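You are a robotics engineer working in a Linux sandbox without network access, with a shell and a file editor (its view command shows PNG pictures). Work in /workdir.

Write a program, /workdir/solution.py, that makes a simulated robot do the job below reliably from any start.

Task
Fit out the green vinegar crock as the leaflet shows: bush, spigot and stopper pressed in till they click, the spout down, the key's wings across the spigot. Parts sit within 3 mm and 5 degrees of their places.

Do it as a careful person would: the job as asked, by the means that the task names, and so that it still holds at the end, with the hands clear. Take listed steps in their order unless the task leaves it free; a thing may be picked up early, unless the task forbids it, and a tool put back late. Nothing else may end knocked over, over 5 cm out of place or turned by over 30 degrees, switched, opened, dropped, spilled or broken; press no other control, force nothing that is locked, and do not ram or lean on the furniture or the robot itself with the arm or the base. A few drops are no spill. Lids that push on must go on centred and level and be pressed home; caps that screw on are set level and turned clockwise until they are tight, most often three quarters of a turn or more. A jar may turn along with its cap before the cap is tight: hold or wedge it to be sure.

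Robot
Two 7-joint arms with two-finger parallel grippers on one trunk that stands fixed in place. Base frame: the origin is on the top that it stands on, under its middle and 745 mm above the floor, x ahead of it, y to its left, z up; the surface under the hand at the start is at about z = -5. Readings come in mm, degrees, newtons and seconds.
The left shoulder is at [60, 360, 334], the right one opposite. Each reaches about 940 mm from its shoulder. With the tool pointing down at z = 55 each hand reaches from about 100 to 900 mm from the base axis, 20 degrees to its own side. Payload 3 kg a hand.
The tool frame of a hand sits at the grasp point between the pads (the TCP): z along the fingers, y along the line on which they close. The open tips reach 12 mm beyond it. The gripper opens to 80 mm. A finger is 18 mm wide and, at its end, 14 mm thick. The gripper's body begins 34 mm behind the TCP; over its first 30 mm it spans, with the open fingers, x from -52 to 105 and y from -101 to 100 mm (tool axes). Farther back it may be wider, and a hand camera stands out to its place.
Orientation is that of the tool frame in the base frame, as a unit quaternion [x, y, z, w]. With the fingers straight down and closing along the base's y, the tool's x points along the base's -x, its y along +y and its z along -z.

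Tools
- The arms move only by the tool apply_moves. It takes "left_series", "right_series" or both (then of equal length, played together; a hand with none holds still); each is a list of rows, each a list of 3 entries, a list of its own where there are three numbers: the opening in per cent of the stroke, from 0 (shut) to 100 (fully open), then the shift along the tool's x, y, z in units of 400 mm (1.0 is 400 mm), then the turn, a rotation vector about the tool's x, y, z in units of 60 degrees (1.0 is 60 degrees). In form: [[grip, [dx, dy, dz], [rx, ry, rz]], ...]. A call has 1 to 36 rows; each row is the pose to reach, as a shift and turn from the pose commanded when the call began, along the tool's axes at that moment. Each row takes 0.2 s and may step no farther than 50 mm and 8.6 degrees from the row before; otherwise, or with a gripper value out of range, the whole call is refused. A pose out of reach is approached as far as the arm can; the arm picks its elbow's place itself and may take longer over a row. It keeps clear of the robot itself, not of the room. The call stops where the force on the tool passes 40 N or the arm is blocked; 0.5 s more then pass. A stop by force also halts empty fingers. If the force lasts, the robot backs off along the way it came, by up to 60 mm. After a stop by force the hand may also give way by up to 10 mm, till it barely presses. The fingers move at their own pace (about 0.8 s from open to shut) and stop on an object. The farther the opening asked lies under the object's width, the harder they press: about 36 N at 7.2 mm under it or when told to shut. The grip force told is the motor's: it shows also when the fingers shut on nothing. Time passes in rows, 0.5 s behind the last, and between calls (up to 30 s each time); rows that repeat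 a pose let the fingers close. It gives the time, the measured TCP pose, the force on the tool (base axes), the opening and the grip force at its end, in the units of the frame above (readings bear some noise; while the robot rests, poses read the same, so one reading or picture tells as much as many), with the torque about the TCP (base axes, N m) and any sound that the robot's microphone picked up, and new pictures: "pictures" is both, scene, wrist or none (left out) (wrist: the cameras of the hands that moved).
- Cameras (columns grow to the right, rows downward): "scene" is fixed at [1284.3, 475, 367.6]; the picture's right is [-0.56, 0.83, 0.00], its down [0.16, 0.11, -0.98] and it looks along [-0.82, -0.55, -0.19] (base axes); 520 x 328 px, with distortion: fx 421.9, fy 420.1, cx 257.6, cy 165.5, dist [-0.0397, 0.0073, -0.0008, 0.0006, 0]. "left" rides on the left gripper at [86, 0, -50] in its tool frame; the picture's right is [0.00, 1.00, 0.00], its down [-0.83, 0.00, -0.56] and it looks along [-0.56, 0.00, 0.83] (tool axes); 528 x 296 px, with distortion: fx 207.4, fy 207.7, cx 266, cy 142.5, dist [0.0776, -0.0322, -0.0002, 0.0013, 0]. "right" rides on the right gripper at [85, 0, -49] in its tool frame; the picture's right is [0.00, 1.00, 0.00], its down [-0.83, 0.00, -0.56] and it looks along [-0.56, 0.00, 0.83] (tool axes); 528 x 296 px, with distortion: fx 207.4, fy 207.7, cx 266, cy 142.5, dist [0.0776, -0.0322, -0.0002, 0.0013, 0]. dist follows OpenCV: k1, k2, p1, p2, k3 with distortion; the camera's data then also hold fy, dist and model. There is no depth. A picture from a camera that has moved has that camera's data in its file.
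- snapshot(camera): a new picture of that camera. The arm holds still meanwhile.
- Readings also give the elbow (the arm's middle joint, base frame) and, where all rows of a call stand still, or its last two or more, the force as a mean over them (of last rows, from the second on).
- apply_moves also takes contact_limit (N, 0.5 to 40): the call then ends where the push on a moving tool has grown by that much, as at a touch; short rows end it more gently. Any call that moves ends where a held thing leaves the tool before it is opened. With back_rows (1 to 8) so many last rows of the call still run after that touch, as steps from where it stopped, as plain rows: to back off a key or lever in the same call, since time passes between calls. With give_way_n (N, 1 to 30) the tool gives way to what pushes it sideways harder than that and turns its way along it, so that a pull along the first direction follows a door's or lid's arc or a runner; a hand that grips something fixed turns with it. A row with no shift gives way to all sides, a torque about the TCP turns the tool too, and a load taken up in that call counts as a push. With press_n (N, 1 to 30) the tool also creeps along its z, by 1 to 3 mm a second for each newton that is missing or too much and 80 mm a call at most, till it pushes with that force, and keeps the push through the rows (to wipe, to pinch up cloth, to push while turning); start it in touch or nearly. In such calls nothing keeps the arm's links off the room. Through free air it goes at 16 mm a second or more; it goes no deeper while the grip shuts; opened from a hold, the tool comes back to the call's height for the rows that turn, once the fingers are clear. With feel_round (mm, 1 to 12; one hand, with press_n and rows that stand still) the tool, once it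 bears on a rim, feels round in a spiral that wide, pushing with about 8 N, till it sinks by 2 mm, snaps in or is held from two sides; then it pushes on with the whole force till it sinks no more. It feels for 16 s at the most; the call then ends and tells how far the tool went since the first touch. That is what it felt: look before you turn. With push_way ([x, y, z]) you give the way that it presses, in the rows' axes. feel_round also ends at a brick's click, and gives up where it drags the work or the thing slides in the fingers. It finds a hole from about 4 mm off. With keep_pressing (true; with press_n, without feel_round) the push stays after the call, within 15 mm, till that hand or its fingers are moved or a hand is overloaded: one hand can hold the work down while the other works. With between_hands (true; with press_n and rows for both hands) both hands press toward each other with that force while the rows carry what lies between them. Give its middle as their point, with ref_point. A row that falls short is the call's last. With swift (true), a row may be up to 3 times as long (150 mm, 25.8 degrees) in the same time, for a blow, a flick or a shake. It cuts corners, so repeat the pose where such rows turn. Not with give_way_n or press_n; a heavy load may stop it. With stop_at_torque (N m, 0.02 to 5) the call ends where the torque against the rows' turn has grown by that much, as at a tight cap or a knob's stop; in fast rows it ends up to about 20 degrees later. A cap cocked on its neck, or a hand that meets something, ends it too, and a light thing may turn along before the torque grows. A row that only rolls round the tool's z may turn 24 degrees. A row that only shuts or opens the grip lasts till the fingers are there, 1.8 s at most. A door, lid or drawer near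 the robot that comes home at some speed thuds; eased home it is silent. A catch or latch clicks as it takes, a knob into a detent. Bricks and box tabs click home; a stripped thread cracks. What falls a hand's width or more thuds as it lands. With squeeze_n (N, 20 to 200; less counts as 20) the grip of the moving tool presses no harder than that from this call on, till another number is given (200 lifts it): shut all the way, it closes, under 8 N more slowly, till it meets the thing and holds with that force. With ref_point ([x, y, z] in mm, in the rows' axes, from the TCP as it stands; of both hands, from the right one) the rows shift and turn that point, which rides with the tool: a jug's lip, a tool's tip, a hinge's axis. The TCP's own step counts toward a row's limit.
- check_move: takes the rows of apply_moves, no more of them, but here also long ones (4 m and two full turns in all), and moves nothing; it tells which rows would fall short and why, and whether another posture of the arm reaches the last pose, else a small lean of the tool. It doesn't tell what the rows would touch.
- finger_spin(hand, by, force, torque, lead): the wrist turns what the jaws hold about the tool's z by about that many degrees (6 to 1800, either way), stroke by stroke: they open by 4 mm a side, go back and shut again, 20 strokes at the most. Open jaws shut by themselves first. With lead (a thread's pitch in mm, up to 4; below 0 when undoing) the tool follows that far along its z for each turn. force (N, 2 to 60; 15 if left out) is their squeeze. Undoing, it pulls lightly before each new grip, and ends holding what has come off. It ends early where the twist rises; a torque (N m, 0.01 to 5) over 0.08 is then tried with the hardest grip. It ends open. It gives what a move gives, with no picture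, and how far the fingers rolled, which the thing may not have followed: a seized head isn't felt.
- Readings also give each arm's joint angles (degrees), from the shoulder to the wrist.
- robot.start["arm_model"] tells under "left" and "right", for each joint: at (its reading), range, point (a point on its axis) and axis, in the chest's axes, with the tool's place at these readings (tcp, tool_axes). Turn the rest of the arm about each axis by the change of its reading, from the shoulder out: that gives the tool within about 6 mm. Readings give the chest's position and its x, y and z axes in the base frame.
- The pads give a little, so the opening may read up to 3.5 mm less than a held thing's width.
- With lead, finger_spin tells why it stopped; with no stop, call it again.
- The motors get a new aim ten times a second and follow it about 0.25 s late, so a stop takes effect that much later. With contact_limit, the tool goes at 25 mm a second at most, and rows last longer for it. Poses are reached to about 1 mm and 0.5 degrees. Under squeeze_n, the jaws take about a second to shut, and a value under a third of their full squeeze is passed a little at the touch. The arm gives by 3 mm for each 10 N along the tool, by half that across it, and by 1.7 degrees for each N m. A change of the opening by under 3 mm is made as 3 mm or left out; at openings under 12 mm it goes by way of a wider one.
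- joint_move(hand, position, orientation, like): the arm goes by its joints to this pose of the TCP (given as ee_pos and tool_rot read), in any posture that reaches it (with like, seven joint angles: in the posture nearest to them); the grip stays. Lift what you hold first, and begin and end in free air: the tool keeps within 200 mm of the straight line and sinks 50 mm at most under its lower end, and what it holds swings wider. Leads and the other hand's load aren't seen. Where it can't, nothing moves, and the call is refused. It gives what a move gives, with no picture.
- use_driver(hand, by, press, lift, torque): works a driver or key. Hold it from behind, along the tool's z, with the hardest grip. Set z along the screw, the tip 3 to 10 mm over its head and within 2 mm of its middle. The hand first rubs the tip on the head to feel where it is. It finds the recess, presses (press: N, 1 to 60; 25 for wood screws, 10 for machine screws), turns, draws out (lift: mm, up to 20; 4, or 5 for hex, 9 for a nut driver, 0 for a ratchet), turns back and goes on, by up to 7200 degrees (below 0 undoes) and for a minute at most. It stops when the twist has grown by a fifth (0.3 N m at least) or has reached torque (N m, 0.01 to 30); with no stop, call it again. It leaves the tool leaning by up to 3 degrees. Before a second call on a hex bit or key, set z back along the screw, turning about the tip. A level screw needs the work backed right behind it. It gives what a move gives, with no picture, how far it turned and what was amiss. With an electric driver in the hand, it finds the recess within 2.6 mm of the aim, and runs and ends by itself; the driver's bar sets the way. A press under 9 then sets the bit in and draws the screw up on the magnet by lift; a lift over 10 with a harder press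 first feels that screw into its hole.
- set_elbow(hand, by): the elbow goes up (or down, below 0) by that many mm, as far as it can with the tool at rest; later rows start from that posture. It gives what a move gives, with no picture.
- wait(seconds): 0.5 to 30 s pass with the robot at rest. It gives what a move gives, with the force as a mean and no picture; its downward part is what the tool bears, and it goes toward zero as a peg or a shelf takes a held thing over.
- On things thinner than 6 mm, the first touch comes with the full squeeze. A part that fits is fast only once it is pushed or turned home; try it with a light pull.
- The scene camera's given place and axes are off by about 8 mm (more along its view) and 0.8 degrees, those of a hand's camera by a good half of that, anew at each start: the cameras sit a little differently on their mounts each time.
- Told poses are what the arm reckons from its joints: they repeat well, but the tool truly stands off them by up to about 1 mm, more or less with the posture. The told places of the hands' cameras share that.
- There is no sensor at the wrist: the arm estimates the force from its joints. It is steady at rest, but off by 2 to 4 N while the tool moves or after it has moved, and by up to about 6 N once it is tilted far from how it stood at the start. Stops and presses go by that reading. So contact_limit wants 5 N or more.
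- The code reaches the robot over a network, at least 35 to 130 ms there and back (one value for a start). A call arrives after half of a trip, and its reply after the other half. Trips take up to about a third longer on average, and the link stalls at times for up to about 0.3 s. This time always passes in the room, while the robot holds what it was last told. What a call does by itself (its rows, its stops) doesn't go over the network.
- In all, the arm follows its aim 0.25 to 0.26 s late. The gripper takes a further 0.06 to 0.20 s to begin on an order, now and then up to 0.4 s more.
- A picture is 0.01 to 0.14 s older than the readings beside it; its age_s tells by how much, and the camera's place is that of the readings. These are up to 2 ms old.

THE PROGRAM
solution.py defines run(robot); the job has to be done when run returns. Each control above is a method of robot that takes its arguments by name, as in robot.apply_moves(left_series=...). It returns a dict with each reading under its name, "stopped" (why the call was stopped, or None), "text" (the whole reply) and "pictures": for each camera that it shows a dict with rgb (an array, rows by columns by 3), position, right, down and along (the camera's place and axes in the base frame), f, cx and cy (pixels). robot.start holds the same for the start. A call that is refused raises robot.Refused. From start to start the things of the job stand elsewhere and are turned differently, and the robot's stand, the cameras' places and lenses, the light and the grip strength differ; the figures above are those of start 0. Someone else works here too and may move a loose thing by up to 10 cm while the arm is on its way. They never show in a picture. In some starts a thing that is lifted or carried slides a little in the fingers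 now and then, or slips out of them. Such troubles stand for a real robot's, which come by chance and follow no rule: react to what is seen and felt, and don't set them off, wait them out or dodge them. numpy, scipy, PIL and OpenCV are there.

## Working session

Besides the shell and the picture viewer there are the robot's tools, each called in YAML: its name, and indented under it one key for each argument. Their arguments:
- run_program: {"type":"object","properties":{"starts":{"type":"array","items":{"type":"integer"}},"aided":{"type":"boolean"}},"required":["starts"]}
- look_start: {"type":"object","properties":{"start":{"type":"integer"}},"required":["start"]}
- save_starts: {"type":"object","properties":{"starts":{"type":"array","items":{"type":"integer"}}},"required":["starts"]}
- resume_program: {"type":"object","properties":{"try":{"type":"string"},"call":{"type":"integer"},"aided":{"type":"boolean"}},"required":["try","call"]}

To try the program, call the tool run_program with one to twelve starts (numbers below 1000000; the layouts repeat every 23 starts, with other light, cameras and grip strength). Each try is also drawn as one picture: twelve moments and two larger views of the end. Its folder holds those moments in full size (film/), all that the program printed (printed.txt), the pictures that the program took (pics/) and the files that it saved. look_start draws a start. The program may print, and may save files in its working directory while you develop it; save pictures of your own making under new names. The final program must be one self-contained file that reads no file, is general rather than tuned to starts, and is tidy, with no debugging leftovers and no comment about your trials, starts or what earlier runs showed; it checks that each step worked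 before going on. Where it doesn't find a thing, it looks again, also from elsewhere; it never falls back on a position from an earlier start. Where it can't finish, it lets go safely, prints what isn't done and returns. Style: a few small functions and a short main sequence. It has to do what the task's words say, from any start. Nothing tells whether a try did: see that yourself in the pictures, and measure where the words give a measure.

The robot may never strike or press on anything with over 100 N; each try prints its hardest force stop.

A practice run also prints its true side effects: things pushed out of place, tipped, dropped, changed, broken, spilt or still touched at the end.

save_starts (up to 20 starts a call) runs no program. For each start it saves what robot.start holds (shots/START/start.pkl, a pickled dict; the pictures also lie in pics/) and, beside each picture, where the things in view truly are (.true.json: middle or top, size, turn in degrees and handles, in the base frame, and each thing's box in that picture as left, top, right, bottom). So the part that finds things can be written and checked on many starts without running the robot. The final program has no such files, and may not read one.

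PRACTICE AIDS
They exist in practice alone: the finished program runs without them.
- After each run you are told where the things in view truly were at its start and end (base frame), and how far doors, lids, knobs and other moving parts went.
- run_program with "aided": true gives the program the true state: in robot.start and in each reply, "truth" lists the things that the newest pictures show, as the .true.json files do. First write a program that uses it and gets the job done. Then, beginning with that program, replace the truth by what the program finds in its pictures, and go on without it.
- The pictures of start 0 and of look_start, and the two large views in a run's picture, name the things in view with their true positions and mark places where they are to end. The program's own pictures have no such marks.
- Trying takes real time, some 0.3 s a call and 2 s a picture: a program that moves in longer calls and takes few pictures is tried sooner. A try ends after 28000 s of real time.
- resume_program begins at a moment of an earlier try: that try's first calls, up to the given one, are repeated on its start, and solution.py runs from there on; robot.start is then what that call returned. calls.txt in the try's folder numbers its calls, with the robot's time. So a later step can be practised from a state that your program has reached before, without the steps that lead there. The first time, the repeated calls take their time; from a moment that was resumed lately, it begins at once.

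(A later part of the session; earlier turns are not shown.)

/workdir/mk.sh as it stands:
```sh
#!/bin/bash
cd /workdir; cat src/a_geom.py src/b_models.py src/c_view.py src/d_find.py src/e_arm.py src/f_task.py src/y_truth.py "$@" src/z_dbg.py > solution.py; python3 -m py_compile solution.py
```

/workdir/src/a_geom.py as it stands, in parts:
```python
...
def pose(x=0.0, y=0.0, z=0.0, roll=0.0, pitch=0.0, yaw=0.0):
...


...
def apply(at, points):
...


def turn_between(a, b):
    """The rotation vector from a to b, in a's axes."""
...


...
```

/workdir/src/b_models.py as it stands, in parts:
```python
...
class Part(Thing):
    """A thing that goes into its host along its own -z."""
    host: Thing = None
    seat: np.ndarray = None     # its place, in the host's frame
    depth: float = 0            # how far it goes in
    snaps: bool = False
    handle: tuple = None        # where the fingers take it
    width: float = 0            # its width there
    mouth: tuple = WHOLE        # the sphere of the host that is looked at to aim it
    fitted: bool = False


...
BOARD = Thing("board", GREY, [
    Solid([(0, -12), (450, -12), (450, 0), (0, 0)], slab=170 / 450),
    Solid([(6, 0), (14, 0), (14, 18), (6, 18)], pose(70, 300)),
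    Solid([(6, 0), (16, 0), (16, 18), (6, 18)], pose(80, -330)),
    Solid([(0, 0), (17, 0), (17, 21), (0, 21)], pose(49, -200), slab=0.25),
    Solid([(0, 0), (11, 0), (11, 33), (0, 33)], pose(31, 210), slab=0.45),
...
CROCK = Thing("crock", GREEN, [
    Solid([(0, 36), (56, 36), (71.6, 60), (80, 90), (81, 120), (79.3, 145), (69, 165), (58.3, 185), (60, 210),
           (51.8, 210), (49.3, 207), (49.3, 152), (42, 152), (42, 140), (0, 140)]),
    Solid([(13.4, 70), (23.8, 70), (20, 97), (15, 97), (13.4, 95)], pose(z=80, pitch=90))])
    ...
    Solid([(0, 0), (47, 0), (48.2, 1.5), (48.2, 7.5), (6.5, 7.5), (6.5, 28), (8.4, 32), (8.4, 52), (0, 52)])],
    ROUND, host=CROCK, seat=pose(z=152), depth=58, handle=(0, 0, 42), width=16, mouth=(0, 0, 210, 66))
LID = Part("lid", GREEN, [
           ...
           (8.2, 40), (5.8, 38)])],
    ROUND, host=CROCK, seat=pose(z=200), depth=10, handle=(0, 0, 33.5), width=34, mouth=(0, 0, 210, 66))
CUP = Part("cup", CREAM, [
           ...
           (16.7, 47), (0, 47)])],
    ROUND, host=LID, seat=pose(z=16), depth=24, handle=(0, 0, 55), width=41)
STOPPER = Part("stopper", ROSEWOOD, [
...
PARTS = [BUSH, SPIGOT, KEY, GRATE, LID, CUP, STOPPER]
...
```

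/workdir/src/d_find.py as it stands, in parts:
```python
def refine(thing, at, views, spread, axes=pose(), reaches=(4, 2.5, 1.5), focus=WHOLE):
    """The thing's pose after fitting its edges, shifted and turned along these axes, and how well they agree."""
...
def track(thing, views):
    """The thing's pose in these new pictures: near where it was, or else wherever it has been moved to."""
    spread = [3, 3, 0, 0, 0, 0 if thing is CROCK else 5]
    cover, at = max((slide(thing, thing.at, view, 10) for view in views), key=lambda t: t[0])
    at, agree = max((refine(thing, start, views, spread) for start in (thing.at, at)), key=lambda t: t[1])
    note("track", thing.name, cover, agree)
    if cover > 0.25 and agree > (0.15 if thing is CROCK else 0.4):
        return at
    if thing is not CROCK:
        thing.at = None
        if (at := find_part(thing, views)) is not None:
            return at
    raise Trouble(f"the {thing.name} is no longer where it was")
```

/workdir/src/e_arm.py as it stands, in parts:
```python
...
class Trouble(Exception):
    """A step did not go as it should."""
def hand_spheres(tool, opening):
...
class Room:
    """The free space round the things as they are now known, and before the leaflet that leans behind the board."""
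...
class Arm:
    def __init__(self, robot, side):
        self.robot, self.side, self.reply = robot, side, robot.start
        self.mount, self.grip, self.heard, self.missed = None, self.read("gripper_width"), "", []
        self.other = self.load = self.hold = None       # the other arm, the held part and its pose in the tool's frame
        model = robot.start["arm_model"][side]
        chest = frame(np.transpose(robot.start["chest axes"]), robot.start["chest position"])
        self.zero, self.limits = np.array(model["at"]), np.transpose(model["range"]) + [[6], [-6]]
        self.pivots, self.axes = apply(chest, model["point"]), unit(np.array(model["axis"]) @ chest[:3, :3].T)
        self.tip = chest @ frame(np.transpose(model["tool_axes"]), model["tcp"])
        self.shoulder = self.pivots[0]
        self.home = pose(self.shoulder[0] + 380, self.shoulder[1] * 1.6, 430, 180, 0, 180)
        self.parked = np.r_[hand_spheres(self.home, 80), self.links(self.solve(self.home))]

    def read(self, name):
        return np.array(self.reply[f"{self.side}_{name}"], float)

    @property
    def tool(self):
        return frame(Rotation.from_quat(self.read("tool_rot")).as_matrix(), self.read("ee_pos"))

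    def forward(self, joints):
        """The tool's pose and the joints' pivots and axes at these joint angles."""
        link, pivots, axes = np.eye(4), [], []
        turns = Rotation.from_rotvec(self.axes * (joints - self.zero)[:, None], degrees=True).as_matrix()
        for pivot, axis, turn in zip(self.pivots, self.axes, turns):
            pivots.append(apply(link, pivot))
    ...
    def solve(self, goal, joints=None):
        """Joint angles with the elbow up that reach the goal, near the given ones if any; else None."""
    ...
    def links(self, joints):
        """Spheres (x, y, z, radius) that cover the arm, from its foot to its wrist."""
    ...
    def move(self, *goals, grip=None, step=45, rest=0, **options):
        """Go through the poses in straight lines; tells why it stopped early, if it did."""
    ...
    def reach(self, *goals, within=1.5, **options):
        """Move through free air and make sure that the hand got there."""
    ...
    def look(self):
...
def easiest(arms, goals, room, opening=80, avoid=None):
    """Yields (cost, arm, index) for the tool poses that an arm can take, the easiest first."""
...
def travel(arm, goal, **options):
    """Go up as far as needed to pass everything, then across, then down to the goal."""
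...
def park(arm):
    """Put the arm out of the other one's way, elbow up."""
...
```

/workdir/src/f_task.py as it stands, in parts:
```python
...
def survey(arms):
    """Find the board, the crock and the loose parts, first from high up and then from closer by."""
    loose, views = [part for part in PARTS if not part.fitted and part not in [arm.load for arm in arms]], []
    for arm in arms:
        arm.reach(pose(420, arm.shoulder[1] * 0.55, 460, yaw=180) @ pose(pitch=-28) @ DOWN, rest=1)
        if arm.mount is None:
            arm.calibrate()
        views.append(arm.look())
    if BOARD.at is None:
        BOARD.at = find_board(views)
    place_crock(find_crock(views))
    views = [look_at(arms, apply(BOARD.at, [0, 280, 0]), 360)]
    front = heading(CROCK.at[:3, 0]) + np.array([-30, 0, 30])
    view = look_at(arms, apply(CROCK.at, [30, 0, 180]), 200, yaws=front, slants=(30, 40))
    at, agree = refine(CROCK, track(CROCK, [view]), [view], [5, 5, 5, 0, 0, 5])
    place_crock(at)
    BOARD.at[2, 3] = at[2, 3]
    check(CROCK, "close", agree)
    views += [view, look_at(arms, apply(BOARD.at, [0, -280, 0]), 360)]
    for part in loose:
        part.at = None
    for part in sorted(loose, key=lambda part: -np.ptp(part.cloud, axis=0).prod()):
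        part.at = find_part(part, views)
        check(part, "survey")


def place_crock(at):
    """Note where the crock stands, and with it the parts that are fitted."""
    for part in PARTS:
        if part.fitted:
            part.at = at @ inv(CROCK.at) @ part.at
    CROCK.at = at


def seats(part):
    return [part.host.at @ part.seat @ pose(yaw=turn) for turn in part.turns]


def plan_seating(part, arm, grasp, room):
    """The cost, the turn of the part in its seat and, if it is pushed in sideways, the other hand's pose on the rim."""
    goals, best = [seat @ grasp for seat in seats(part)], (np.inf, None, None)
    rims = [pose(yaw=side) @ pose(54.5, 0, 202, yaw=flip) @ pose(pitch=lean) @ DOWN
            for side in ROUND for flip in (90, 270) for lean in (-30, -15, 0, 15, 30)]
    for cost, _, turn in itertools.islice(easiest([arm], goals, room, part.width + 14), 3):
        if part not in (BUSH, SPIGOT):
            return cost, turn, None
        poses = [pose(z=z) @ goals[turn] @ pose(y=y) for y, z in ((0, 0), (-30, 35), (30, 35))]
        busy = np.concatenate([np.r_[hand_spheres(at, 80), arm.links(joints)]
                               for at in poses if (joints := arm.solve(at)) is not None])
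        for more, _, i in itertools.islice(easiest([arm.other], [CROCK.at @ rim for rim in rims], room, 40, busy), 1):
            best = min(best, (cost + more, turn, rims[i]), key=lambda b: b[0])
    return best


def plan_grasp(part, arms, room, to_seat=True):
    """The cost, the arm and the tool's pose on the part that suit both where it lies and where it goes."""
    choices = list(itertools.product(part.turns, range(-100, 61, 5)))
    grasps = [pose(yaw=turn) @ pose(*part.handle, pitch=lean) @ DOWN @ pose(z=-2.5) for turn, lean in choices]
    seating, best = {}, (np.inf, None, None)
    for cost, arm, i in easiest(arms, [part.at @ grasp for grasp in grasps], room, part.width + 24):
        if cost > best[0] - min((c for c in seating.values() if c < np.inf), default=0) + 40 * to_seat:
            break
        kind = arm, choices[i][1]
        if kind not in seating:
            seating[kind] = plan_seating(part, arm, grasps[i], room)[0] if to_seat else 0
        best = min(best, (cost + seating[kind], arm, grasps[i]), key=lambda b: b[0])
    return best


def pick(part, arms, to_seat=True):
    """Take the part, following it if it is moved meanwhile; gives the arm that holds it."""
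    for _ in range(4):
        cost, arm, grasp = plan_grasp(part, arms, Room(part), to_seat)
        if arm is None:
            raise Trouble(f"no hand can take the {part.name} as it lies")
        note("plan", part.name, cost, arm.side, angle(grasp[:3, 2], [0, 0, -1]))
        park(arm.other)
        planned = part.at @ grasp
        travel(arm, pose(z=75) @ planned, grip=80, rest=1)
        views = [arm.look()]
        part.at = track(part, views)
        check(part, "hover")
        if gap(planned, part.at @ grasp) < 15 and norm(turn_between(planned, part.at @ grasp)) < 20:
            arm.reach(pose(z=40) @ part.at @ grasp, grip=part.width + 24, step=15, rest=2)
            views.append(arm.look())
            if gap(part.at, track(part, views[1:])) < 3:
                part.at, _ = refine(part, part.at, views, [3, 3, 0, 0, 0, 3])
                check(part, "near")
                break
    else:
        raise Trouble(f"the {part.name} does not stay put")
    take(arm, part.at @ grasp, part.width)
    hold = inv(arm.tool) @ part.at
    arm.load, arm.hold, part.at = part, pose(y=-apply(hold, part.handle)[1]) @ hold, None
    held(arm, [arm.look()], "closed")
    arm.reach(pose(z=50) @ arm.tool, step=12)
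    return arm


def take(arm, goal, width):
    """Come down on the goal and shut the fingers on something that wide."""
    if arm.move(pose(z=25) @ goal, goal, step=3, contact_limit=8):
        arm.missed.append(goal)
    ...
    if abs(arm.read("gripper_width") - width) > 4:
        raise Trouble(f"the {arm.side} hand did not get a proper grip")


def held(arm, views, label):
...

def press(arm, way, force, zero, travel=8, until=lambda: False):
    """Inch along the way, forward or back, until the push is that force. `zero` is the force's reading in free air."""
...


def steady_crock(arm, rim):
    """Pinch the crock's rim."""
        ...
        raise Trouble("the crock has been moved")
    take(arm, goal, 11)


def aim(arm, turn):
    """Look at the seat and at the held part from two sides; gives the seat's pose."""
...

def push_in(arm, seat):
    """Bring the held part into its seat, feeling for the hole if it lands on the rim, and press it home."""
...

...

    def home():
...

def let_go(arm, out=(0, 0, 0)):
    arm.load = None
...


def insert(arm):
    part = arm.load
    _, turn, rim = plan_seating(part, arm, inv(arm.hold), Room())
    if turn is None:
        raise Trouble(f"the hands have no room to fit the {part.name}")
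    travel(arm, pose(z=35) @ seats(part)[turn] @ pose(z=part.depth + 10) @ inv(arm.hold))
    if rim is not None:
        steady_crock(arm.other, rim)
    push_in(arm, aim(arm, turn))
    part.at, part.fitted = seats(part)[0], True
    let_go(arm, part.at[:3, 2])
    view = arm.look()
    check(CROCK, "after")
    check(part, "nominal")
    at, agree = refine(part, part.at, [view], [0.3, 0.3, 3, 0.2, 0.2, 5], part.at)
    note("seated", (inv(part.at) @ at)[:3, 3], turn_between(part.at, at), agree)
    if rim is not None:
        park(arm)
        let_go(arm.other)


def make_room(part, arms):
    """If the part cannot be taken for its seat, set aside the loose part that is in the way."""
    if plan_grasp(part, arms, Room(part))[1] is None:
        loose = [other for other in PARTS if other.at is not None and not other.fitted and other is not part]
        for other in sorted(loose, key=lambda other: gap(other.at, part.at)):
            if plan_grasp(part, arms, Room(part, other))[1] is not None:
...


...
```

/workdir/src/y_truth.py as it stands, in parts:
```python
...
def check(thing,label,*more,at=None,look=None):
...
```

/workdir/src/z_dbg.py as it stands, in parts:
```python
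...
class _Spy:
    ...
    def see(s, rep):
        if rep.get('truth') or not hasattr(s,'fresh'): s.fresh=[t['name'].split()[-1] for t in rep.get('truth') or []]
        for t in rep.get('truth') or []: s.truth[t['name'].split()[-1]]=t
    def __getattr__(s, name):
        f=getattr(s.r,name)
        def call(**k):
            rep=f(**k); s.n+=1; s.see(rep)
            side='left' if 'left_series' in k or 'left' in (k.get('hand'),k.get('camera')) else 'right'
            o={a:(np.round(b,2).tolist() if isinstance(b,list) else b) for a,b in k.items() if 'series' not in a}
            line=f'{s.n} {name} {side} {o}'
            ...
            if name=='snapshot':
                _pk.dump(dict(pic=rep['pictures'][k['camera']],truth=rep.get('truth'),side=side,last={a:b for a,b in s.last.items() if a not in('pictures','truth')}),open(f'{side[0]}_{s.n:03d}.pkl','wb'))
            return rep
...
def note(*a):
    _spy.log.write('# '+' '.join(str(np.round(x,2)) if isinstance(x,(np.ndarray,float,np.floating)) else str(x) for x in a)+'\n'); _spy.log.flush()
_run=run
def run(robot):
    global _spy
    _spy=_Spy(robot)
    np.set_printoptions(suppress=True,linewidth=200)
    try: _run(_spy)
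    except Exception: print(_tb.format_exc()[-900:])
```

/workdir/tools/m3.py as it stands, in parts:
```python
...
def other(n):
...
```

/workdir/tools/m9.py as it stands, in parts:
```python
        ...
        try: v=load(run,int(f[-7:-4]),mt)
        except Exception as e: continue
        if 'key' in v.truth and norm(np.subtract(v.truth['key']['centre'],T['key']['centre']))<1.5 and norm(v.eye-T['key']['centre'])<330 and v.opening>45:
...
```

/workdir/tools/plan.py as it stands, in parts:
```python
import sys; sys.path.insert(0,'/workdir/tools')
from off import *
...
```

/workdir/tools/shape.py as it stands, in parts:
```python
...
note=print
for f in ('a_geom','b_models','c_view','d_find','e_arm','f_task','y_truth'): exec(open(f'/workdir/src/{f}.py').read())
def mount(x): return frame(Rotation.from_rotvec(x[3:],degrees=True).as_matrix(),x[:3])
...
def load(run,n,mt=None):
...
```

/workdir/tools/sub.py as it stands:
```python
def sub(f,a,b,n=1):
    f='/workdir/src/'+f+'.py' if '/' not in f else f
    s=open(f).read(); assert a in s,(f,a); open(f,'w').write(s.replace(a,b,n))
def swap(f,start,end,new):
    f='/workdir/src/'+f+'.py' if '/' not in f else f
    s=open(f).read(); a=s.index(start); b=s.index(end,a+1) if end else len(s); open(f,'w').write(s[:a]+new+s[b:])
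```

```bash
cd /workdir && cp -r src src_017 && cat > /tmp/e.py <<'EOF'
import sys; sys.path.insert(0,'/workdir/tools')
from sub import *
sub('b_models','''    fitted: bool = False
''','''    started: bool = False       # whether it sticks in its host
    fitted: bool = False        # whether it is home
''')
sub('b_models','(49.3, 152), (42, 152)','(49.3, 158), (42, 158)')
sub('b_models','seat=pose(z=152), depth=58','seat=pose(z=158), depth=52')
sub('f_task','if not part.fitted and part not in [arm','if not part.started and part not in [arm')
sub('f_task','''the parts that are fitted."""
    for part in PARTS:
        if part.fitted:''','''the parts that stick in it."""
    for part in PARTS:
        if part.started:''')
swap('f_task','def seats(part):','def plan_grasp','''def seats(part):
    return [part.host.at @ part.seat @ pose(yaw=turn) for turn in part.turns]


def plan_seating(part, arm, grasp, room):
    """The cost, the part's turn in its seat and, where the crock could slide or tip, the other hand's pose on the rim."""
    goals, best = [seat @ grasp for seat in ([part.at] if part.started else seats(part))], (np.inf, None, None)
    rims = [pose(yaw=side) @ pose(54.5, 0, 202, yaw=flip) @ pose(pitch=lean) @ DOWN
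            for side in (ROUND[3:10] if part is KEY else ROUND) for flip in (90, 270) for lean in range(-30, 31, 15)]
    for cost, _, turn in itertools.islice(easiest([arm], goals, room, part.width + 14), 3):
        if part not in (BUSH, SPIGOT, KEY):
            return cost, turn, None
        if part is KEY and not part.started:
            best = min(best, (cost + 200, turn, None), key=lambda b: b[0])
        poses = [pose(z=z) @ goals[turn] @ pose(y=y) for y, z in ((0, 0), (-30, 35), (30, 35))]
        busy = np.concatenate([np.r_[hand_spheres(at, 80), arm.links(joints)]
                               for at in poses if (joints := arm.solve(at)) is not None])
        for more, _, i in itertools.islice(easiest([arm.other], [CROCK.at @ rim for rim in rims], room, 40, busy), 1):
            best = min(best, (cost + more, turn, rims[i]), key=lambda b: b[0])
    return best


''')
sub('f_task','kind = arm, choices[i][1]','kind = arm, choices[i] if part.started else choices[i][1]')
sub('f_task','''    arm.load, arm.hold, part.at = part, pose(y=-apply(hold, part.handle)[1]) @ hold, None
    held(arm, [arm.look()], "closed")
    arm.reach(pose(z=50) @ arm.tool, step=12)
    return arm
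''','''    arm.load, arm.hold = part, pose(y=-apply(hold, part.handle)[1]) @ hold
    if not part.started:
        part.at = None
        held(arm, [arm.look()], "closed")
        arm.reach(pose(z=50) @ arm.tool, step=12)
    return arm
''')
swap('f_task','def push_in','def let_go','''def enter(arm, seat):
    """Bring the held part into the mouth of its seat, feeling for the hole if it lands on the rim."""
    part, goal, out = arm.load, seat @ inv(arm.hold), seat[:3, 2]
    before = pose(*out * (part.depth + 5)) @ goal
    arm.reach(before, step=12, within=0.8)
    check(part, "before", at=arm.tool @ arm.hold, look=arm)
    arm.tare()
    arm.move(pose(*-out * 4) @ goal, step=2.5, contact_limit=7)
    note("short", (arm.tool[:3, 3] - goal[:3, 3]) @ CROCK.at[:3, :3], arm.read("wrist_force") @ CROCK.at[:3, :3])
    if gap(arm.tool, before) < 10:
        arm.move(rest=8, press_n=8, feel_round=4, push_way=(-out @ goal[:3, :3]).tolist())
        arm.move(pose(*-out * (short(arm) + 4)) @ arm.tool, step=2.5, contact_limit=7)
        note("short", (arm.tool[:3, 3] - goal[:3, 3]) @ CROCK.at[:3, :3], arm.read("wrist_force") @ CROCK.at[:3, :3])
    if short(arm) > part.depth - 4:
        arm.move(before, pose(z=35) @ before, step=12)
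        raise Trouble(f"the {part.name} did not find its hole")
    place_crock(pose(*np.cross(out, np.cross((arm.tool - goal)[:3, 3], out))[:2]) @ CROCK.at)
    part.at, part.started = arm.tool @ arm.hold, True


def short(arm):
    """How far the held part still stands out of its seat."""
    return (inv(seats(arm.load)[0]) @ arm.tool @ arm.hold)[2, 3]


def press_home(arm, steadied):
    """Push the held part in while the other hand bears on the crock; tells whether it went home."""
    part, way = arm.load, -seats(arm.load)[0][:3, 2]
    if steadied:
        press(arm.other, DOWN[:3, 2], 22)
    force = 33 if part.snaps else 10 if part is KEY and not steadied else 20
    press(arm, way, force, short(arm) + 5, until=lambda: "snap" in arm.heard)
    press(arm, way, 2, part.depth / 2)
    note("short", short(arm), arm.heard)
    if steadied:
        press(arm.other, DOWN[:3, 2], 0, 3)
    part.at = arm.tool @ arm.hold
    return "snap" in arm.heard if part.snaps else short(arm) < 1.5


''')
swap('f_task','def press(arm','def steady_crock','''def press(arm, way, force, limit=8, until=lambda: False):
    """Inch along the way, forward or back and by the limit at most, until the push is that force."""
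    start = arm.tool
    for _ in range(40):
        missing = force + (arm.read("wrist_force") - arm.rest_force) @ way
        if abs(missing) < 2.5 or until() or gap(start, arm.tool) > limit:
            break
        if stopped := arm.move(pose(*way * np.clip(missing / 4, -3, 1.4)) @ arm.tool, rest=2):
            raise Trouble(stopped)
    note("press", force, missing, _)


''')
sub('f_task','''    take(arm, goal, 11)
''','''    take(arm, goal, 11)
''')
sub('f_task','''        raise Trouble(f"the {arm.side} hand did not get a proper grip")
''','''        raise Trouble(f"the {arm.side} hand did not get a proper grip")
    arm.tare()
''')
sub('e_arm','''    @property
    def tool(self):''','''    def tare(self):
        """Count forces and sounds from now on."""
        self.rest_force, self.heard = self.read("wrist_force"), ""

    @property
    def tool(self):''')
sub('e_arm','''        self.mount, self.grip, self.heard, self.missed = None, self.read("gripper_width"), "", []
''','''        self.mount, self.grip, self.missed = None, self.read("gripper_width"), []
        self.tare()
''')
swap('f_task','def insert(arm):','def make_room','''def insert(arm):
    part = arm.load
    _, turn, rim = plan_seating(part, arm, inv(arm.hold), Room(part))
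    if turn is None:
        raise Trouble(f"the hands have no room to fit the {part.name}")
    if not part.started:
        travel(arm, pose(z=35) @ seats(part)[turn] @ pose(z=part.depth + 10) @ inv(arm.hold))
    if rim is not None:
        steady_crock(arm.other, rim)
    if not part.started:
        enter(arm, aim(arm, turn))
    part.fitted = press_home(arm, rim is not None)
    if part.fitted:
        part.at = min(seats(part), key=lambda seat: norm(turn_between(seat, part.at)))
    let_go(arm, part.at[:3, 2])
    view = arm.look()
    check(CROCK, "after")
    check(part, "nominal")
    at, agree = refine(part, part.at, [view], [0.3, 0.3, 3, 0.2, 0.2, 5], part.at)
    note("seated", (inv(part.at) @ at)[:3, 3], turn_between(part.at, at), agree)
    if rim is not None:
        park(arm)
        let_go(arm.other)


''')
sub('f_task','other.at is not None and not other.fitted','other.at is not None and not other.started')
sub('f_task','''        make_room(part, arms)
        insert(pick(part, arms))
''','''        make_room(part, arms)
        for _ in range(2):
            if not part.fitted:
                insert(pick(part, arms))
''')
sub('z_dbg','''        for t in rep.get('truth') or []: s.truth[t['name'].split()[-1]]=t
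''','''        for t in rep.get('truth') or []:
            k=t['name'].split()[-1]; o=s.truth.get(k); s.truth[k]=t
            P={p.name:p for p in PARTS}.get(k)
            if o and k!='flap' and norm(np.subtract(o['centre'],t['centre']))>4 and not (P and (P.at is None or P.started) and s.n>34):
                s.log.write(f"# MOVED {k} {o['centre']} -> {t['centre']} yaw {o['yaw']}->{t['yaw']} tilt {t['tilt']}\\n")
''')
EOF
python3 /tmp/e.py && grep -n "min(seats" src/f_task.py
```

```text
248:        part.at = min(seats(part), key=lambda seat: norm(turn_between(seat, part.at)))
```

```bash
cd /workdir && cat > /tmp/e.py <<'EOF'
import sys; sys.path.insert(0,'/workdir/tools')
from sub import *
sub('f_task','''        part.at = min(seats(part), key=lambda seat: norm(turn_between(seat, part.at)))
''','''        place_crock(pose(*(part.at - seats(part)[0])[:2, 3]) @ CROCK.at)
        part.at = seats(part)[0]
''')
sub('f_task','''    place_crock(pose(*np.cross(out, np.cross((arm.tool - goal)[:3, 3], out))[:2]) @ CROCK.at)
''','')
EOF
python3 /tmp/e.py && ./mk.sh && cat > lf <<'EOF'
#!/bin/bash
# filtered log
/workdir/lg $1 '^#|heard|LIMIT|reach|feel|left the' ${2:-170} | grep -vE "^# (travel|find |survey|hover|track|held aim|rim |in hand|after|mount|board|crock|close|press [02] |press 22)" | sed -E 's/ q=\[[^]]*\]//'
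EOF
chmod +x lf
```

```text
(no output)
```

run_program:
  starts: [0,5]
  aided: true

```text
start 0: the program ran to its end; ended at 665 s after 355 calls; force stops 0; side effects: none; picture: runs/021_start0/film.png
truly, at the start (base frame, mm): spigot key middle [576.0, 303.0, 29.0], turned 93.0 degrees; round wooden grate middle [306.0, -332.0, 33.0], turned 91.0 degrees; stoneware lid middle [466.0, 279.0, 27.0], turned -28.0 degrees; filling cup middle [474.0, -417.0, 39.0], turned -120.0 degrees; cork bush middle [518.0, -313.0, 29.0], turned 81.0 degrees; boxwood spigot middle [591.0, 90.0, 35.0], turned 81.0 degrees; knobbed stopper middle [367.0, 80.0, 25.0], turned 140.0 degrees; stoneware crock middle [433.0, -98.0, 112.0], turned 81.0 degrees; leaflet middle [223.0, 199.0, 127.0], turned 78.0 degrees
truly, at the end (base frame, mm): spigot key middle [564.0, -120.0, 100.0], turned 81.0 degrees; stoneware lid middle [423.0, -94.0, 228.0], turned 68.0 degrees; filling cup middle [423.0, -94.0, 250.0], turned -126.0 degrees; cork bush middle [519.0, -112.0, 87.0], turned 80.0 degrees; boxwood spigot middle [556.0, -119.0, 83.0], turned 80.0 degrees; knobbed stopper middle [422.0, -97.0, 292.0], turned -136.0 degrees; stoneware crock middle [432.0, -97.0, 112.0], turned 80.0 degrees; crock parts board middle [494.0, -107.0, 17.0], turned 81.0 degrees
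truly, parts that move: brown carton left bottom flap turns from 90 (shut) to 0 (open) degrees: 0 at the start, 0 to 0 on the way, 0 at the end; brown carton front bottom flap turns from 90 (shut) to 0 (open) degrees: 0 at the start, 0 to 0 on the way, 0 at the end; brown carton back bottom flap turns from 90 (shut) to 0 (open) degrees: 0 at the start, 0 to 0 on the way, 0 at the end
Traceback (most recent call last):
  File "solution.py", line 1032, in run
    try: _run(_spy)
         ~~~~^^^^^^
  File "solution.py", line 977, in run
    insert(pick(part, arms))
           ~~~~^^^^^^^^^^^^
  File "solution.py", line 784, in pick
    part.at = track(part, views)
              ~~~~~^^^^^^^^^^^^^
  File "solution.py", line 463, in track
    raise Trouble(f"the {thing.name} is no longer where it was")
<run_path>.Trouble: the stopper is no longer where it was

start 5: the program ran to its end; ended at 347 s after 167 calls; force stops 0; side effects: none; picture: runs/021_start5/film.png
truly, at the start (base frame, mm): spigot key middle [697.0, 156.0, 33.0], turned -12.0 degrees; stoneware lid middle [821.0, 194.0, 31.0], turned 132.0 degrees; filling cup middle [298.0, -307.0, 43.0], turned -143.0 degrees; cork bush middle [334.0, -159.0, 33.0], turned 39.0 degrees; boxwood spigot middle [658.0, 93.0, 40.0], turned 39.0 degrees; knobbed stopper middle [549.0, 156.0, 30.0], turned 49.0 degrees; leaflet middle [476.0, 470.0, 132.0], turned 49.0 degrees; stoneware crock middle [415.0, 59.0, 116.0], turned 39.0 degrees; crock parts board middle [453.0, 12.0, 22.0], turned 39.0 degrees
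truly, at the end (base frame, mm): spigot key middle [498.0, -45.0, 118.0], turned -141.0 degrees; round wooden grate middle [85.0, -100.0, 37.0], turned -154.0 degrees; stoneware lid middle [821.0, 193.0, 31.0], turned 132.0 degrees; filling cup middle [298.0, -307.0, 43.0], turned -143.0 degrees; cork bush middle [470.0, -10.0, 91.0], turned 39.0 degrees; boxwood spigot middle [493.0, -39.0, 88.0], turned 39.0 degrees; knobbed stopper middle [550.0, 156.0, 30.0], turned 49.0 degrees; stoneware crock middle [415.0, 59.0, 116.0], turned 39.0 degrees; crock parts board middle [453.0, 12.0, 22.0], turned 39.0 degrees; leaflet middle [476.0, 470.0, 132.0], turned 49.0 degrees
Traceback (most recent call last):
  File "solution.py", line 1032, in run
    try: _run(_spy)
         ~~~~^^^^^^
  File "solution.py", line 977, in run
    insert(pick(part, arms))
           ~~~~^^^^^^^^^^^^
  File "solution.py", line 784, in pick
    part.at = track(part, views)
              ~~~~~^^^^^^^^^^^^^
  File "solution.py", line 463, in track
    raise Trouble(f"the {thing.name} is no longer where it was")
<run_path>.Trouble: the key is no longer where it was
```

```bash
cd /workdir && ./lf 021_start0 | sed -n '/===== key/,$p'; echo; ./lf 021_start5 | sed -n '/===== key/,$p'
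```

```text
# ===== key
# plan key 195.06 left 20.0
# near key err [ 2.2 -0.6 0.5] yaw -0.1 tilt 0
# held closed [0.07 0.03 0.38] [0.02 0.53 0.03] 0.71
# aim spigot err [0.6 0. 1.1] yaw -0.1 tilt 90 0.67 [-0.87 -1.22 -0. ]
# before key err [ 0.8 -1. 1.1] yaw -0.2 tilt 0
# short [-0.06 -1.01 8.1 ] [-0.83 1.39 -5.1 ]
# press 20 1.3 15
# short 0.5 
# nominal key err [ 1.3 -0.5 0.5] yaw -0.1 tilt 1
# seated [-0.11 -0.19 0.38] [ 0.05 -0.01 -0.02] 0.78
# ===== grate
# plan grate 127.36 right 25.0
# MOVED board [494.0, -107.0, 17.0] -> [373.0, -453.0, -219.0] yaw 81.0->81.0 tilt 0
# MOVED board [373.0, -453.0, -219.0] -> [494.0, -107.0, 17.0] yaw 81.0->81.0 tilt 0
# MOVED board [494.0, -107.0, 17.0] -> [373.0, -453.0, -219.0] yaw 81.0->81.0 tilt 0
# MOVED board [373.0, -453.0, -219.0] -> [494.0, -107.0, 17.0] yaw 81.0->81.0 tilt 0
# MOVED board [494.0, -107.0, 17.0] -> [373.0, -453.0, -219.0] yaw 81.0->81.0 tilt 0
# MOVED board [373.0, -453.0, -219.0] -> [494.0, -107.0, 17.0] yaw 81.0->81.0 tilt 0
# MOVED board [494.0, -107.0, 17.0] -> [373.0, -453.0, -219.0] yaw 81.0->81.0 tilt 0
# near grate err [1.1 0.3 0.5] tilt 0
# MOVED board [373.0, -453.0, -219.0] -> [494.0, -107.0, 17.0] yaw 81.0->81.0 tilt 0
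# MOVED board [494.0, -107.0, 17.0] -> [373.0, -453.0, -219.0] yaw 81.0->81.0 tilt 0
# MOVED board [373.0, -453.0, -219.0] -> [494.0, -107.0, 17.0] yaw 81.0->81.0 tilt 0
# MOVED board [494.0, -107.0, 17.0] -> [373.0, -453.0, -219.0] yaw 81.0->81.0 tilt 0
# MOVED board [373.0, -453.0, -219.0] -> [494.0, -107.0, 17.0] yaw 81.0->81.0 tilt 0
# MOVED board [494.0, -107.0, 17.0] -> [373.0, -453.0, -219.0] yaw 81.0->81.0 tilt 0
# held closed [-0.26 0.08 0.83] [ 0.07 0.04 -0.03] 0.67
# MOVED board [373.0, -453.0, -219.0] -> [494.0, -107.0, 17.0] yaw 81.0->81.0 tilt 0
# MOVED board [494.0, -107.0, 17.0] -> [373.0, -453.0, -219.0] yaw 81.0->81.0 tilt 0
# MOVED board [373.0, -453.0, -219.0] -> [494.0, -107.0, 17.0] yaw 81.0->81.0 tilt 0
# aim crock err [-1.1 0.5 0.5] yaw 0.9 tilt 90 0.65 [-1.53 2.8 -0. ]
# before grate err [ 1.1 -0.3 0.8] tilt 0
# short [ 0.07 0.27 -0.1 ] [0.25 0.34 3.6 ]
# press 20 1.8 6
# short -0.8 
# nominal grate err [0.7 1. 0.5] tilt 0
# seated [-0.05 0.03 -1.81] [-0.03 0.07 -0. ] 0.39
# ===== lid
# plan lid 70.6 left 0.0
# near lid err [ 1.8 -0.7 0.5] tilt 0
# held closed [-1.09 -0.03 0.6 ] [ 0.27 -0.46 -0. ] 0.5
# aim crock err [-2. 0.3 0.5] yaw 0.9 tilt 90 0.69 [-1.08 -0.51 -0. ]
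# before lid err [0.3 1.3 5.6] tilt 0
# short [ 0.01 -0.18 5.1 ] [ 1.04 0.47 -3.4 ]
245 left {press_n: 8, feel_round: 4} t=474.3 p=[423.7, -94.0, 246.9] F=[0.2, -1.1, 3.1] w=33.7/31.8 the left tool went since the first to
# short [-0.26 1.49 3.6 ] [ 0.45 0.98 -4. ]
# press 20 2.3 6
# short 3.7 
# nominal lid err [0.4 0. 3.2] tilt 0
# seated [-0.12 0.15 -3.43] [ 0.03 -0.17 -0. ] 0.5
# plan lid 62.79 right 0.0
# near lid err [ 1.9 -3.4 3.2] tilt 0
# press 20 0.4 7
# short 3.7 
# nominal lid err [ 0.9 -3.4 3.2] tilt 0
# seated [ 0.43 0.08 -0.92] [-0.08 0.28 0. ] 0.67
# ===== cup
# plan cup 57.5 right 0.0
# MOVED board [494.0, -107.0, 17.0] -> [373.0, -453.0, -219.0] yaw 81.0->81.0 tilt 0
# MOVED board [373.0, -453.0, -219.0] -> [494.0, -107.0, 17.0] yaw 81.0->81.0 tilt 0
# MOVED board [494.0, -107.0, 17.0] -> [373.0, -453.0, -219.0] yaw 81.0->81.0 tilt 0
# MOVED board [373.0, -453.0, -219.0] -> [494.0, -107.0, 17.0] yaw 81.0->81.0 tilt 0
# MOVED board [494.0, -107.0, 17.0] -> [373.0, -453.0, -219.0] yaw 81.0->81.0 tilt 0
# MOVED board [373.0, -453.0, -219.0] -> [494.0, -107.0, 17.0] yaw 81.0->81.0 tilt 0
# MOVED board [494.0, -107.0, 17.0] -> [373.0, -453.0, -219.0] yaw 81.0->81.0 tilt 0
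# near cup err [-0.4 0.1 0.5] tilt 0
# MOVED board [373.0, -453.0, -219.0] -> [494.0, -107.0, 17.0] yaw 81.0->81.0 tilt 0
# MOVED board [494.0, -107.0, 17.0] -> [373.0, -453.0, -219.0] yaw 81.0->81.0 tilt 0
# MOVED board [373.0, -453.0, -219.0] -> [494.0, -107.0, 17.0] yaw 81.0->81.0 tilt 0
# MOVED board [494.0, -107.0, 17.0] -> [373.0, -453.0, -219.0] yaw 81.0->81.0 tilt 0
# MOVED board [373.0, -453.0, -219.0] -> [494.0, -107.0, 17.0] yaw 81.0->81.0 tilt 0
# held closed [-0.93 -0.05 0.84] [ 0.03 -0.16 -0. ] 0.69
# MOVED board [494.0, -107.0, 17.0] -> [373.0, -453.0, -219.0] yaw 81.0->81.0 tilt 0
# MOVED board [373.0, -453.0, -219.0] -> [494.0, -107.0, 17.0] yaw 81.0->81.0 tilt 0
# aim lid err [-2.6 0.5 3.2] tilt 0 0.4 [-3.52 3.87 -0. ]
# before cup err [-0.9 0.6 0.6] tilt 0
# short [ 0.11 0.09 -3.4 ] [ 0.72 -0.09 1.7 ]
# press 20 19.3 1
# short -5.3 
# nominal cup err [-1.4 1.1 9.2] tilt 0
# seated [-0.06 0.07 -2.96] [-0.01 -0.03 0. ] 0.28
# ===== stopper
# plan stopper 121.38 left 10.0
# near stopper err [ 0.9 -1.7 1. ] tilt 0
# held closed [-0.6 -0.12 0.44] [-0.07 -0.12 0.01] 0.72
# aim cup err [0.1 5.7 9.2] tilt 0 0.26 [ 1.54 4.58 -0. ]
# before stopper err [0.4 0.3 1.3] tilt 0
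# short [0.24 0.15 5.5 ] [ 0.74 0.42 -1.2 ]
# press 33 1.77 12
# short 4.8 
# nominal stopper err [1.5 8.6 8.5] tilt 17
# seated [-0.16 -0.39 -0.14] [ 0.07 -0.03 -0. ] 0.2
# plan stopper 70.16 right 0.0

# ===== key
# plan key 302.65 left 5.0
# near key err [-0.3 0.5 0.5] yaw 2.0 tilt 0
# held closed [-1.22 -0.06 1.24] [ 0. 0.33 -0.25] 0.78
# aim spigot err [-0.3 -0.1 0.1] yaw -0.1 tilt 90 0.78 [-0.93 -0.54 -0. ]
# before key err [ 0.3 -0.9 0.4] yaw 0.0 tilt 0
# short [ 1. 0.04 14.7 ] [-0.99 -0.75 0.6 ]
# press 10 1.6 5
# short 13.51 
# nominal key err [ 0.5 -1.1 -0. ] yaw -0.5 tilt 1
# seated [0.05 0.32 1.03] [-0.08 -0. 0.84] 0.79
# plan key 157.71 right 30.0
```

View /workdir/runs/021_start0/film.png

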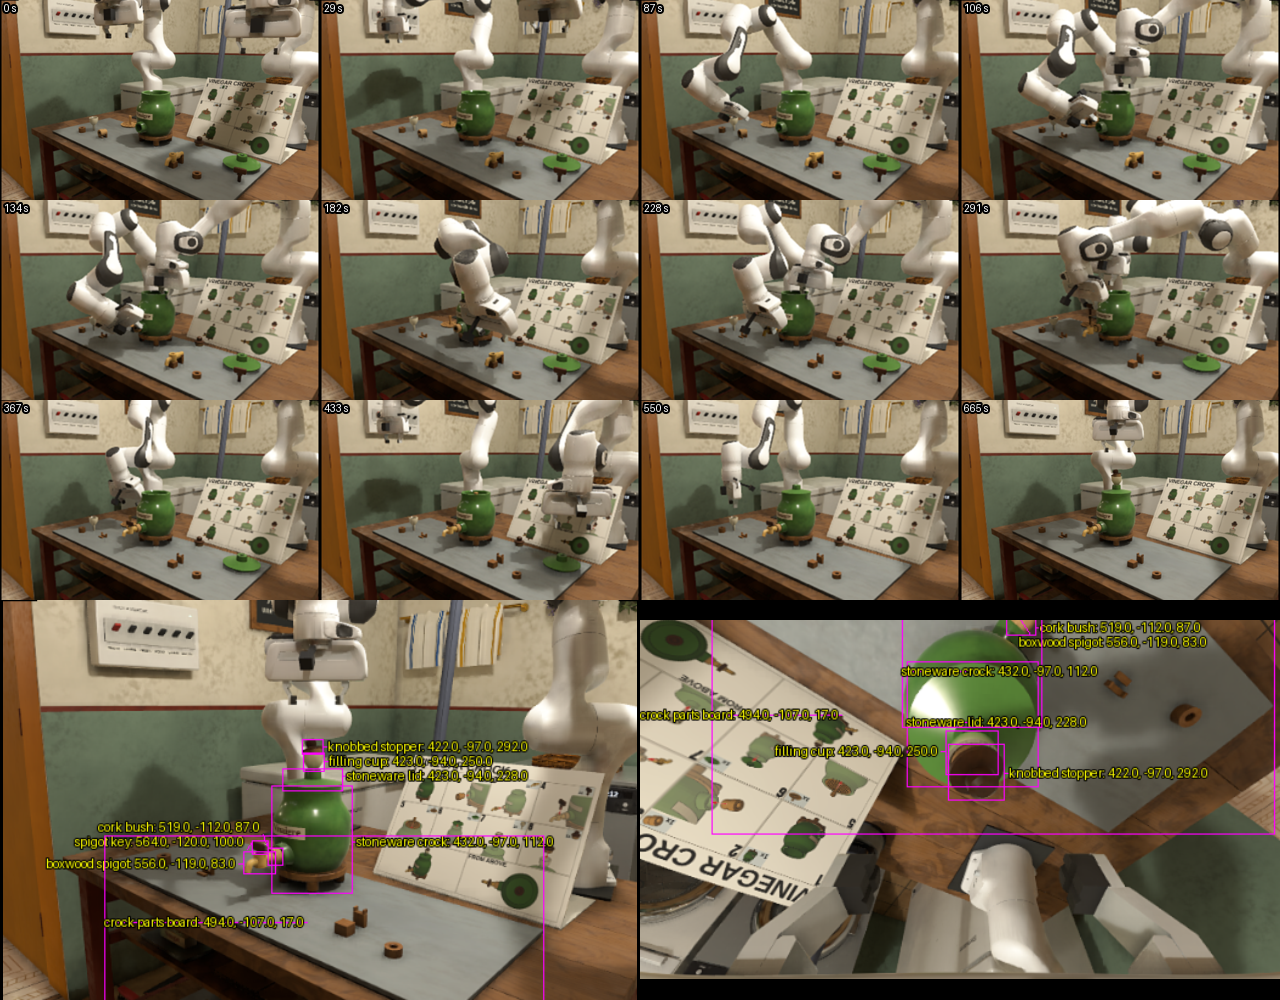

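```bash
cd /workdir && sed -i "s/if o and k!='flap' and/if o and k not in('flap','board') and/" src/z_dbg.py && ./lg 021_start0 '.' 150 | grep -v MOVED | sed -n '/===== lid/,/before lid/p' | sed -E 's/ q=.*//' ; ./lg 021_start5 '.' 150 | tail -7; cat tools/off.py | head -60
```

```text
# ===== lid
# plan lid 70.6 left 0.0
# travel right 1 47.49
223 right {} t=422.1 p=[471.8, -521.8, 411.7] F=[1.2, 1.2, 1.1] w=80.0/0.1
224 right {} t=423.8 p=[440.3, -576.4, 430.3] F=[0.5, 1.1, 0.3] w=80.0/0.0
225 joint_move right {hand: right, position: [439.9, -576.16, 430.0], like: [-34.8, -22.31, 4.44, 127.36, 1.74, 74.89, -31.15], orientation: [0.0, 1.0
# travel left 1 78.2
226 left {} t=432.8 p=[489.8, 311.5, 161.3] F=[1.1, -0.8, -2.3] w=80.0/0.1
227 left {} t=434.7 p=[467.5, 276.5, 118.7] F=[1.3, -1.2, -2.2] w=80.0/0.1
228 snapshot left {camera: left} 
# track lid 0.87 0.5
# hover lid err [ 1.7 -0.8 0.5] tilt 0
229 left {} t=436.4 p=[468.8, 277.8, 83.1] F=[0.6, 1.0, -1.8] w=58.0/0.0
230 snapshot left {camera: left} 
# track lid 0.86 0.44
# near lid err [ 1.8 -0.7 0.5] tilt 0
231 left {contact_limit: 8} t=440.0 p=[469.1, 278.1, 43.3] F=[0.8, 0.9, -2.2] w=58.0/0.0
232 left {squeeze_n: 60} t=442.0 p=[468.9, 278.1, 43.2] F=[-0.5, 0.6, 1.3] w=34.8/35.9
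233 snapshot left {camera: left} 
# held closed [-1.09 -0.03 0.6 ] [ 0.27 -0.46 -0. ] 0.5
# in hand lid err [ 1.8 -0.9 0.5] tilt 0
234 left {} t=443.6 p=[468.4, 278.6, 93.7] F=[0.0, -0.9, -4.5] w=34.8/35.3
# travel left 3 32.18
235 left {} t=448.9 p=[425.8, -94.3, 299.2] F=[-0.2, 0.2, -3.3] w=34.1/33.4
236 left {} t=449.9 p=[424.3, -95.3, 298.2] F=[1.3, 0.5, -3.6] w=34.1/33.3
237 left {} t=451.0 p=[453.7, -100.0, 297.8] F=[-0.2, -1.1, -4.2] w=34.1/33.7
238 snapshot left {camera: left} 
239 left {} t=452.5 p=[395.1, -90.1, 298.2] F=[0.8, 0.6, -4.5] w=34.1/33.2
240 snapshot left {camera: left} 
241 left {} t=453.5 p=[424.8, -95.6, 298.1] F=[-0.5, -0.7, -5.2] w=34.1/32.9
# held aim [ 0.98 -0.12 -0.14] [-0.14 2.42 -0. ] 0.18
# held aim [ 1.14 -0.1 -0.06] [-0.04 2.46 -0. ] 0.17
# in hand lid err [-0.2 1.3 5.4] tilt 0
# aim crock err [-2. 0.3 0.5] yaw 0.9 tilt 90 0.69 [-1.08 -0.51 -0. ]
242 left {} t=455.1 p=[423.3, -95.7, 258.3] F=[-1.7, 1.5, -5.7] w=34.1/33.4
243 snapshot left {camera: left} 
# before lid err [0.3 1.3 5.6] tilt 0
164 left {} t=338.6 p=[436.6, 576.0, 429.1] F=[-0.6, 0.4, 0.6] w=80.0/0.1 q=[-41, -23, 9, 128, 4, 75, -33] 
165 left {} t=339.6 p=[439.9, 576.4, 429.8] F=[-0.7, -0.2, 0.2] w=80.0/0.0 q=[-41, -23, 10, 128, 4, 75, -33] 
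# travel right 1 64.94
166 right {} t=346.4 p=[498.2, -47.5, 208.2] F=[0.8, 0.3, -0.9] w=80.0/0.1 q=[6, 12, 22, 124, 31, 55, -121] 
167 snapshot right {camera: right} 
# track key 0.24 0.8
# find key 0.85
import sys; sys.path.insert(0,'/workdir/tools')
from shape import *
import shape
class R:
    def __init__(s,n): s.start=pickle.load(open(f'/workdir/shots/{n}/start.pkl','rb'))
def mkarms(n):
    r=R(n); l,rr=Arm(r,'left'),Arm(r,'right'); l.other,rr.other=rr,l; return l,rr
def truths(n):
    T={}
    for f in glob.glob(f'/workdir/shots/{n}/pics/*.true.json'):
        for t in json.load(open(f))['things']:
            k=t['name'].split()[-1]
            if k=='board' and 'crock' not in t['name']: continue
            if t['name'] in ('spigot key','round wooden grate','stoneware lid','filling cup','cork bush','boxwood spigot','knobbed stopper','stoneware crock','leaflet','crock parts board'): T[k]=t
    return T
def setup(n):
    T=truths(n)
    for t in (CROCK,*PARTS): t.at=true_pose(t.name,T[t.name]) if t.name in T else None; t.fitted=False
    BOARD.at=true_pose('board',T['board']) if 'board' in T else CROCK.at@pose(69)
    return T
```

```bash
cd /workdir && cat > /tmp/e.py <<'EOF'
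import sys; sys.path.insert(0,'/workdir/tools')
from sub import *
sub('b_models','seat=pose(z=200), depth=10','seat=pose(z=200.7), depth=9.5')
sub('b_models','seat=pose(z=16), depth=24','seat=pose(z=10), depth=30')
sub('d_find','if cover > 0.25 and agree > (0.15 if thing is CROCK else 0.4):','if agree > 0.6 or (cover > 0.25 and agree > (0.15 if thing is CROCK else 0.4)):')
sub('z_dbg',"side=side,last=","side=side,state=dict(at={t.name:t.at for t in (BOARD,CROCK,*PARTS)},started=[p.name for p in PARTS if p.started],mount=_arms[side].mount,hold=_arms[side].hold,load=_arms[side].load and _arms[side].load.name),last=")
sub('z_dbg',"_run=run\n","""_run=run
_arms={}; _init=Arm.__init__
def _init2(s,r,side): _init(s,r,side); _arms[side]=s
Arm.__init__=_init2
""")
sub('z_dbg',"print(_tb.format_exc()[-900:])","print(' < '.join(f'{f.name}:{f.lineno}' for f in _tb.extract_tb(e.__traceback__)[:0:-1]), repr(e)[:300])")
sub('z_dbg',"except Exception:","except Exception as e:")
EOF
python3 /tmp/e.py && ./mk.sh
```

```text
(no output)
```

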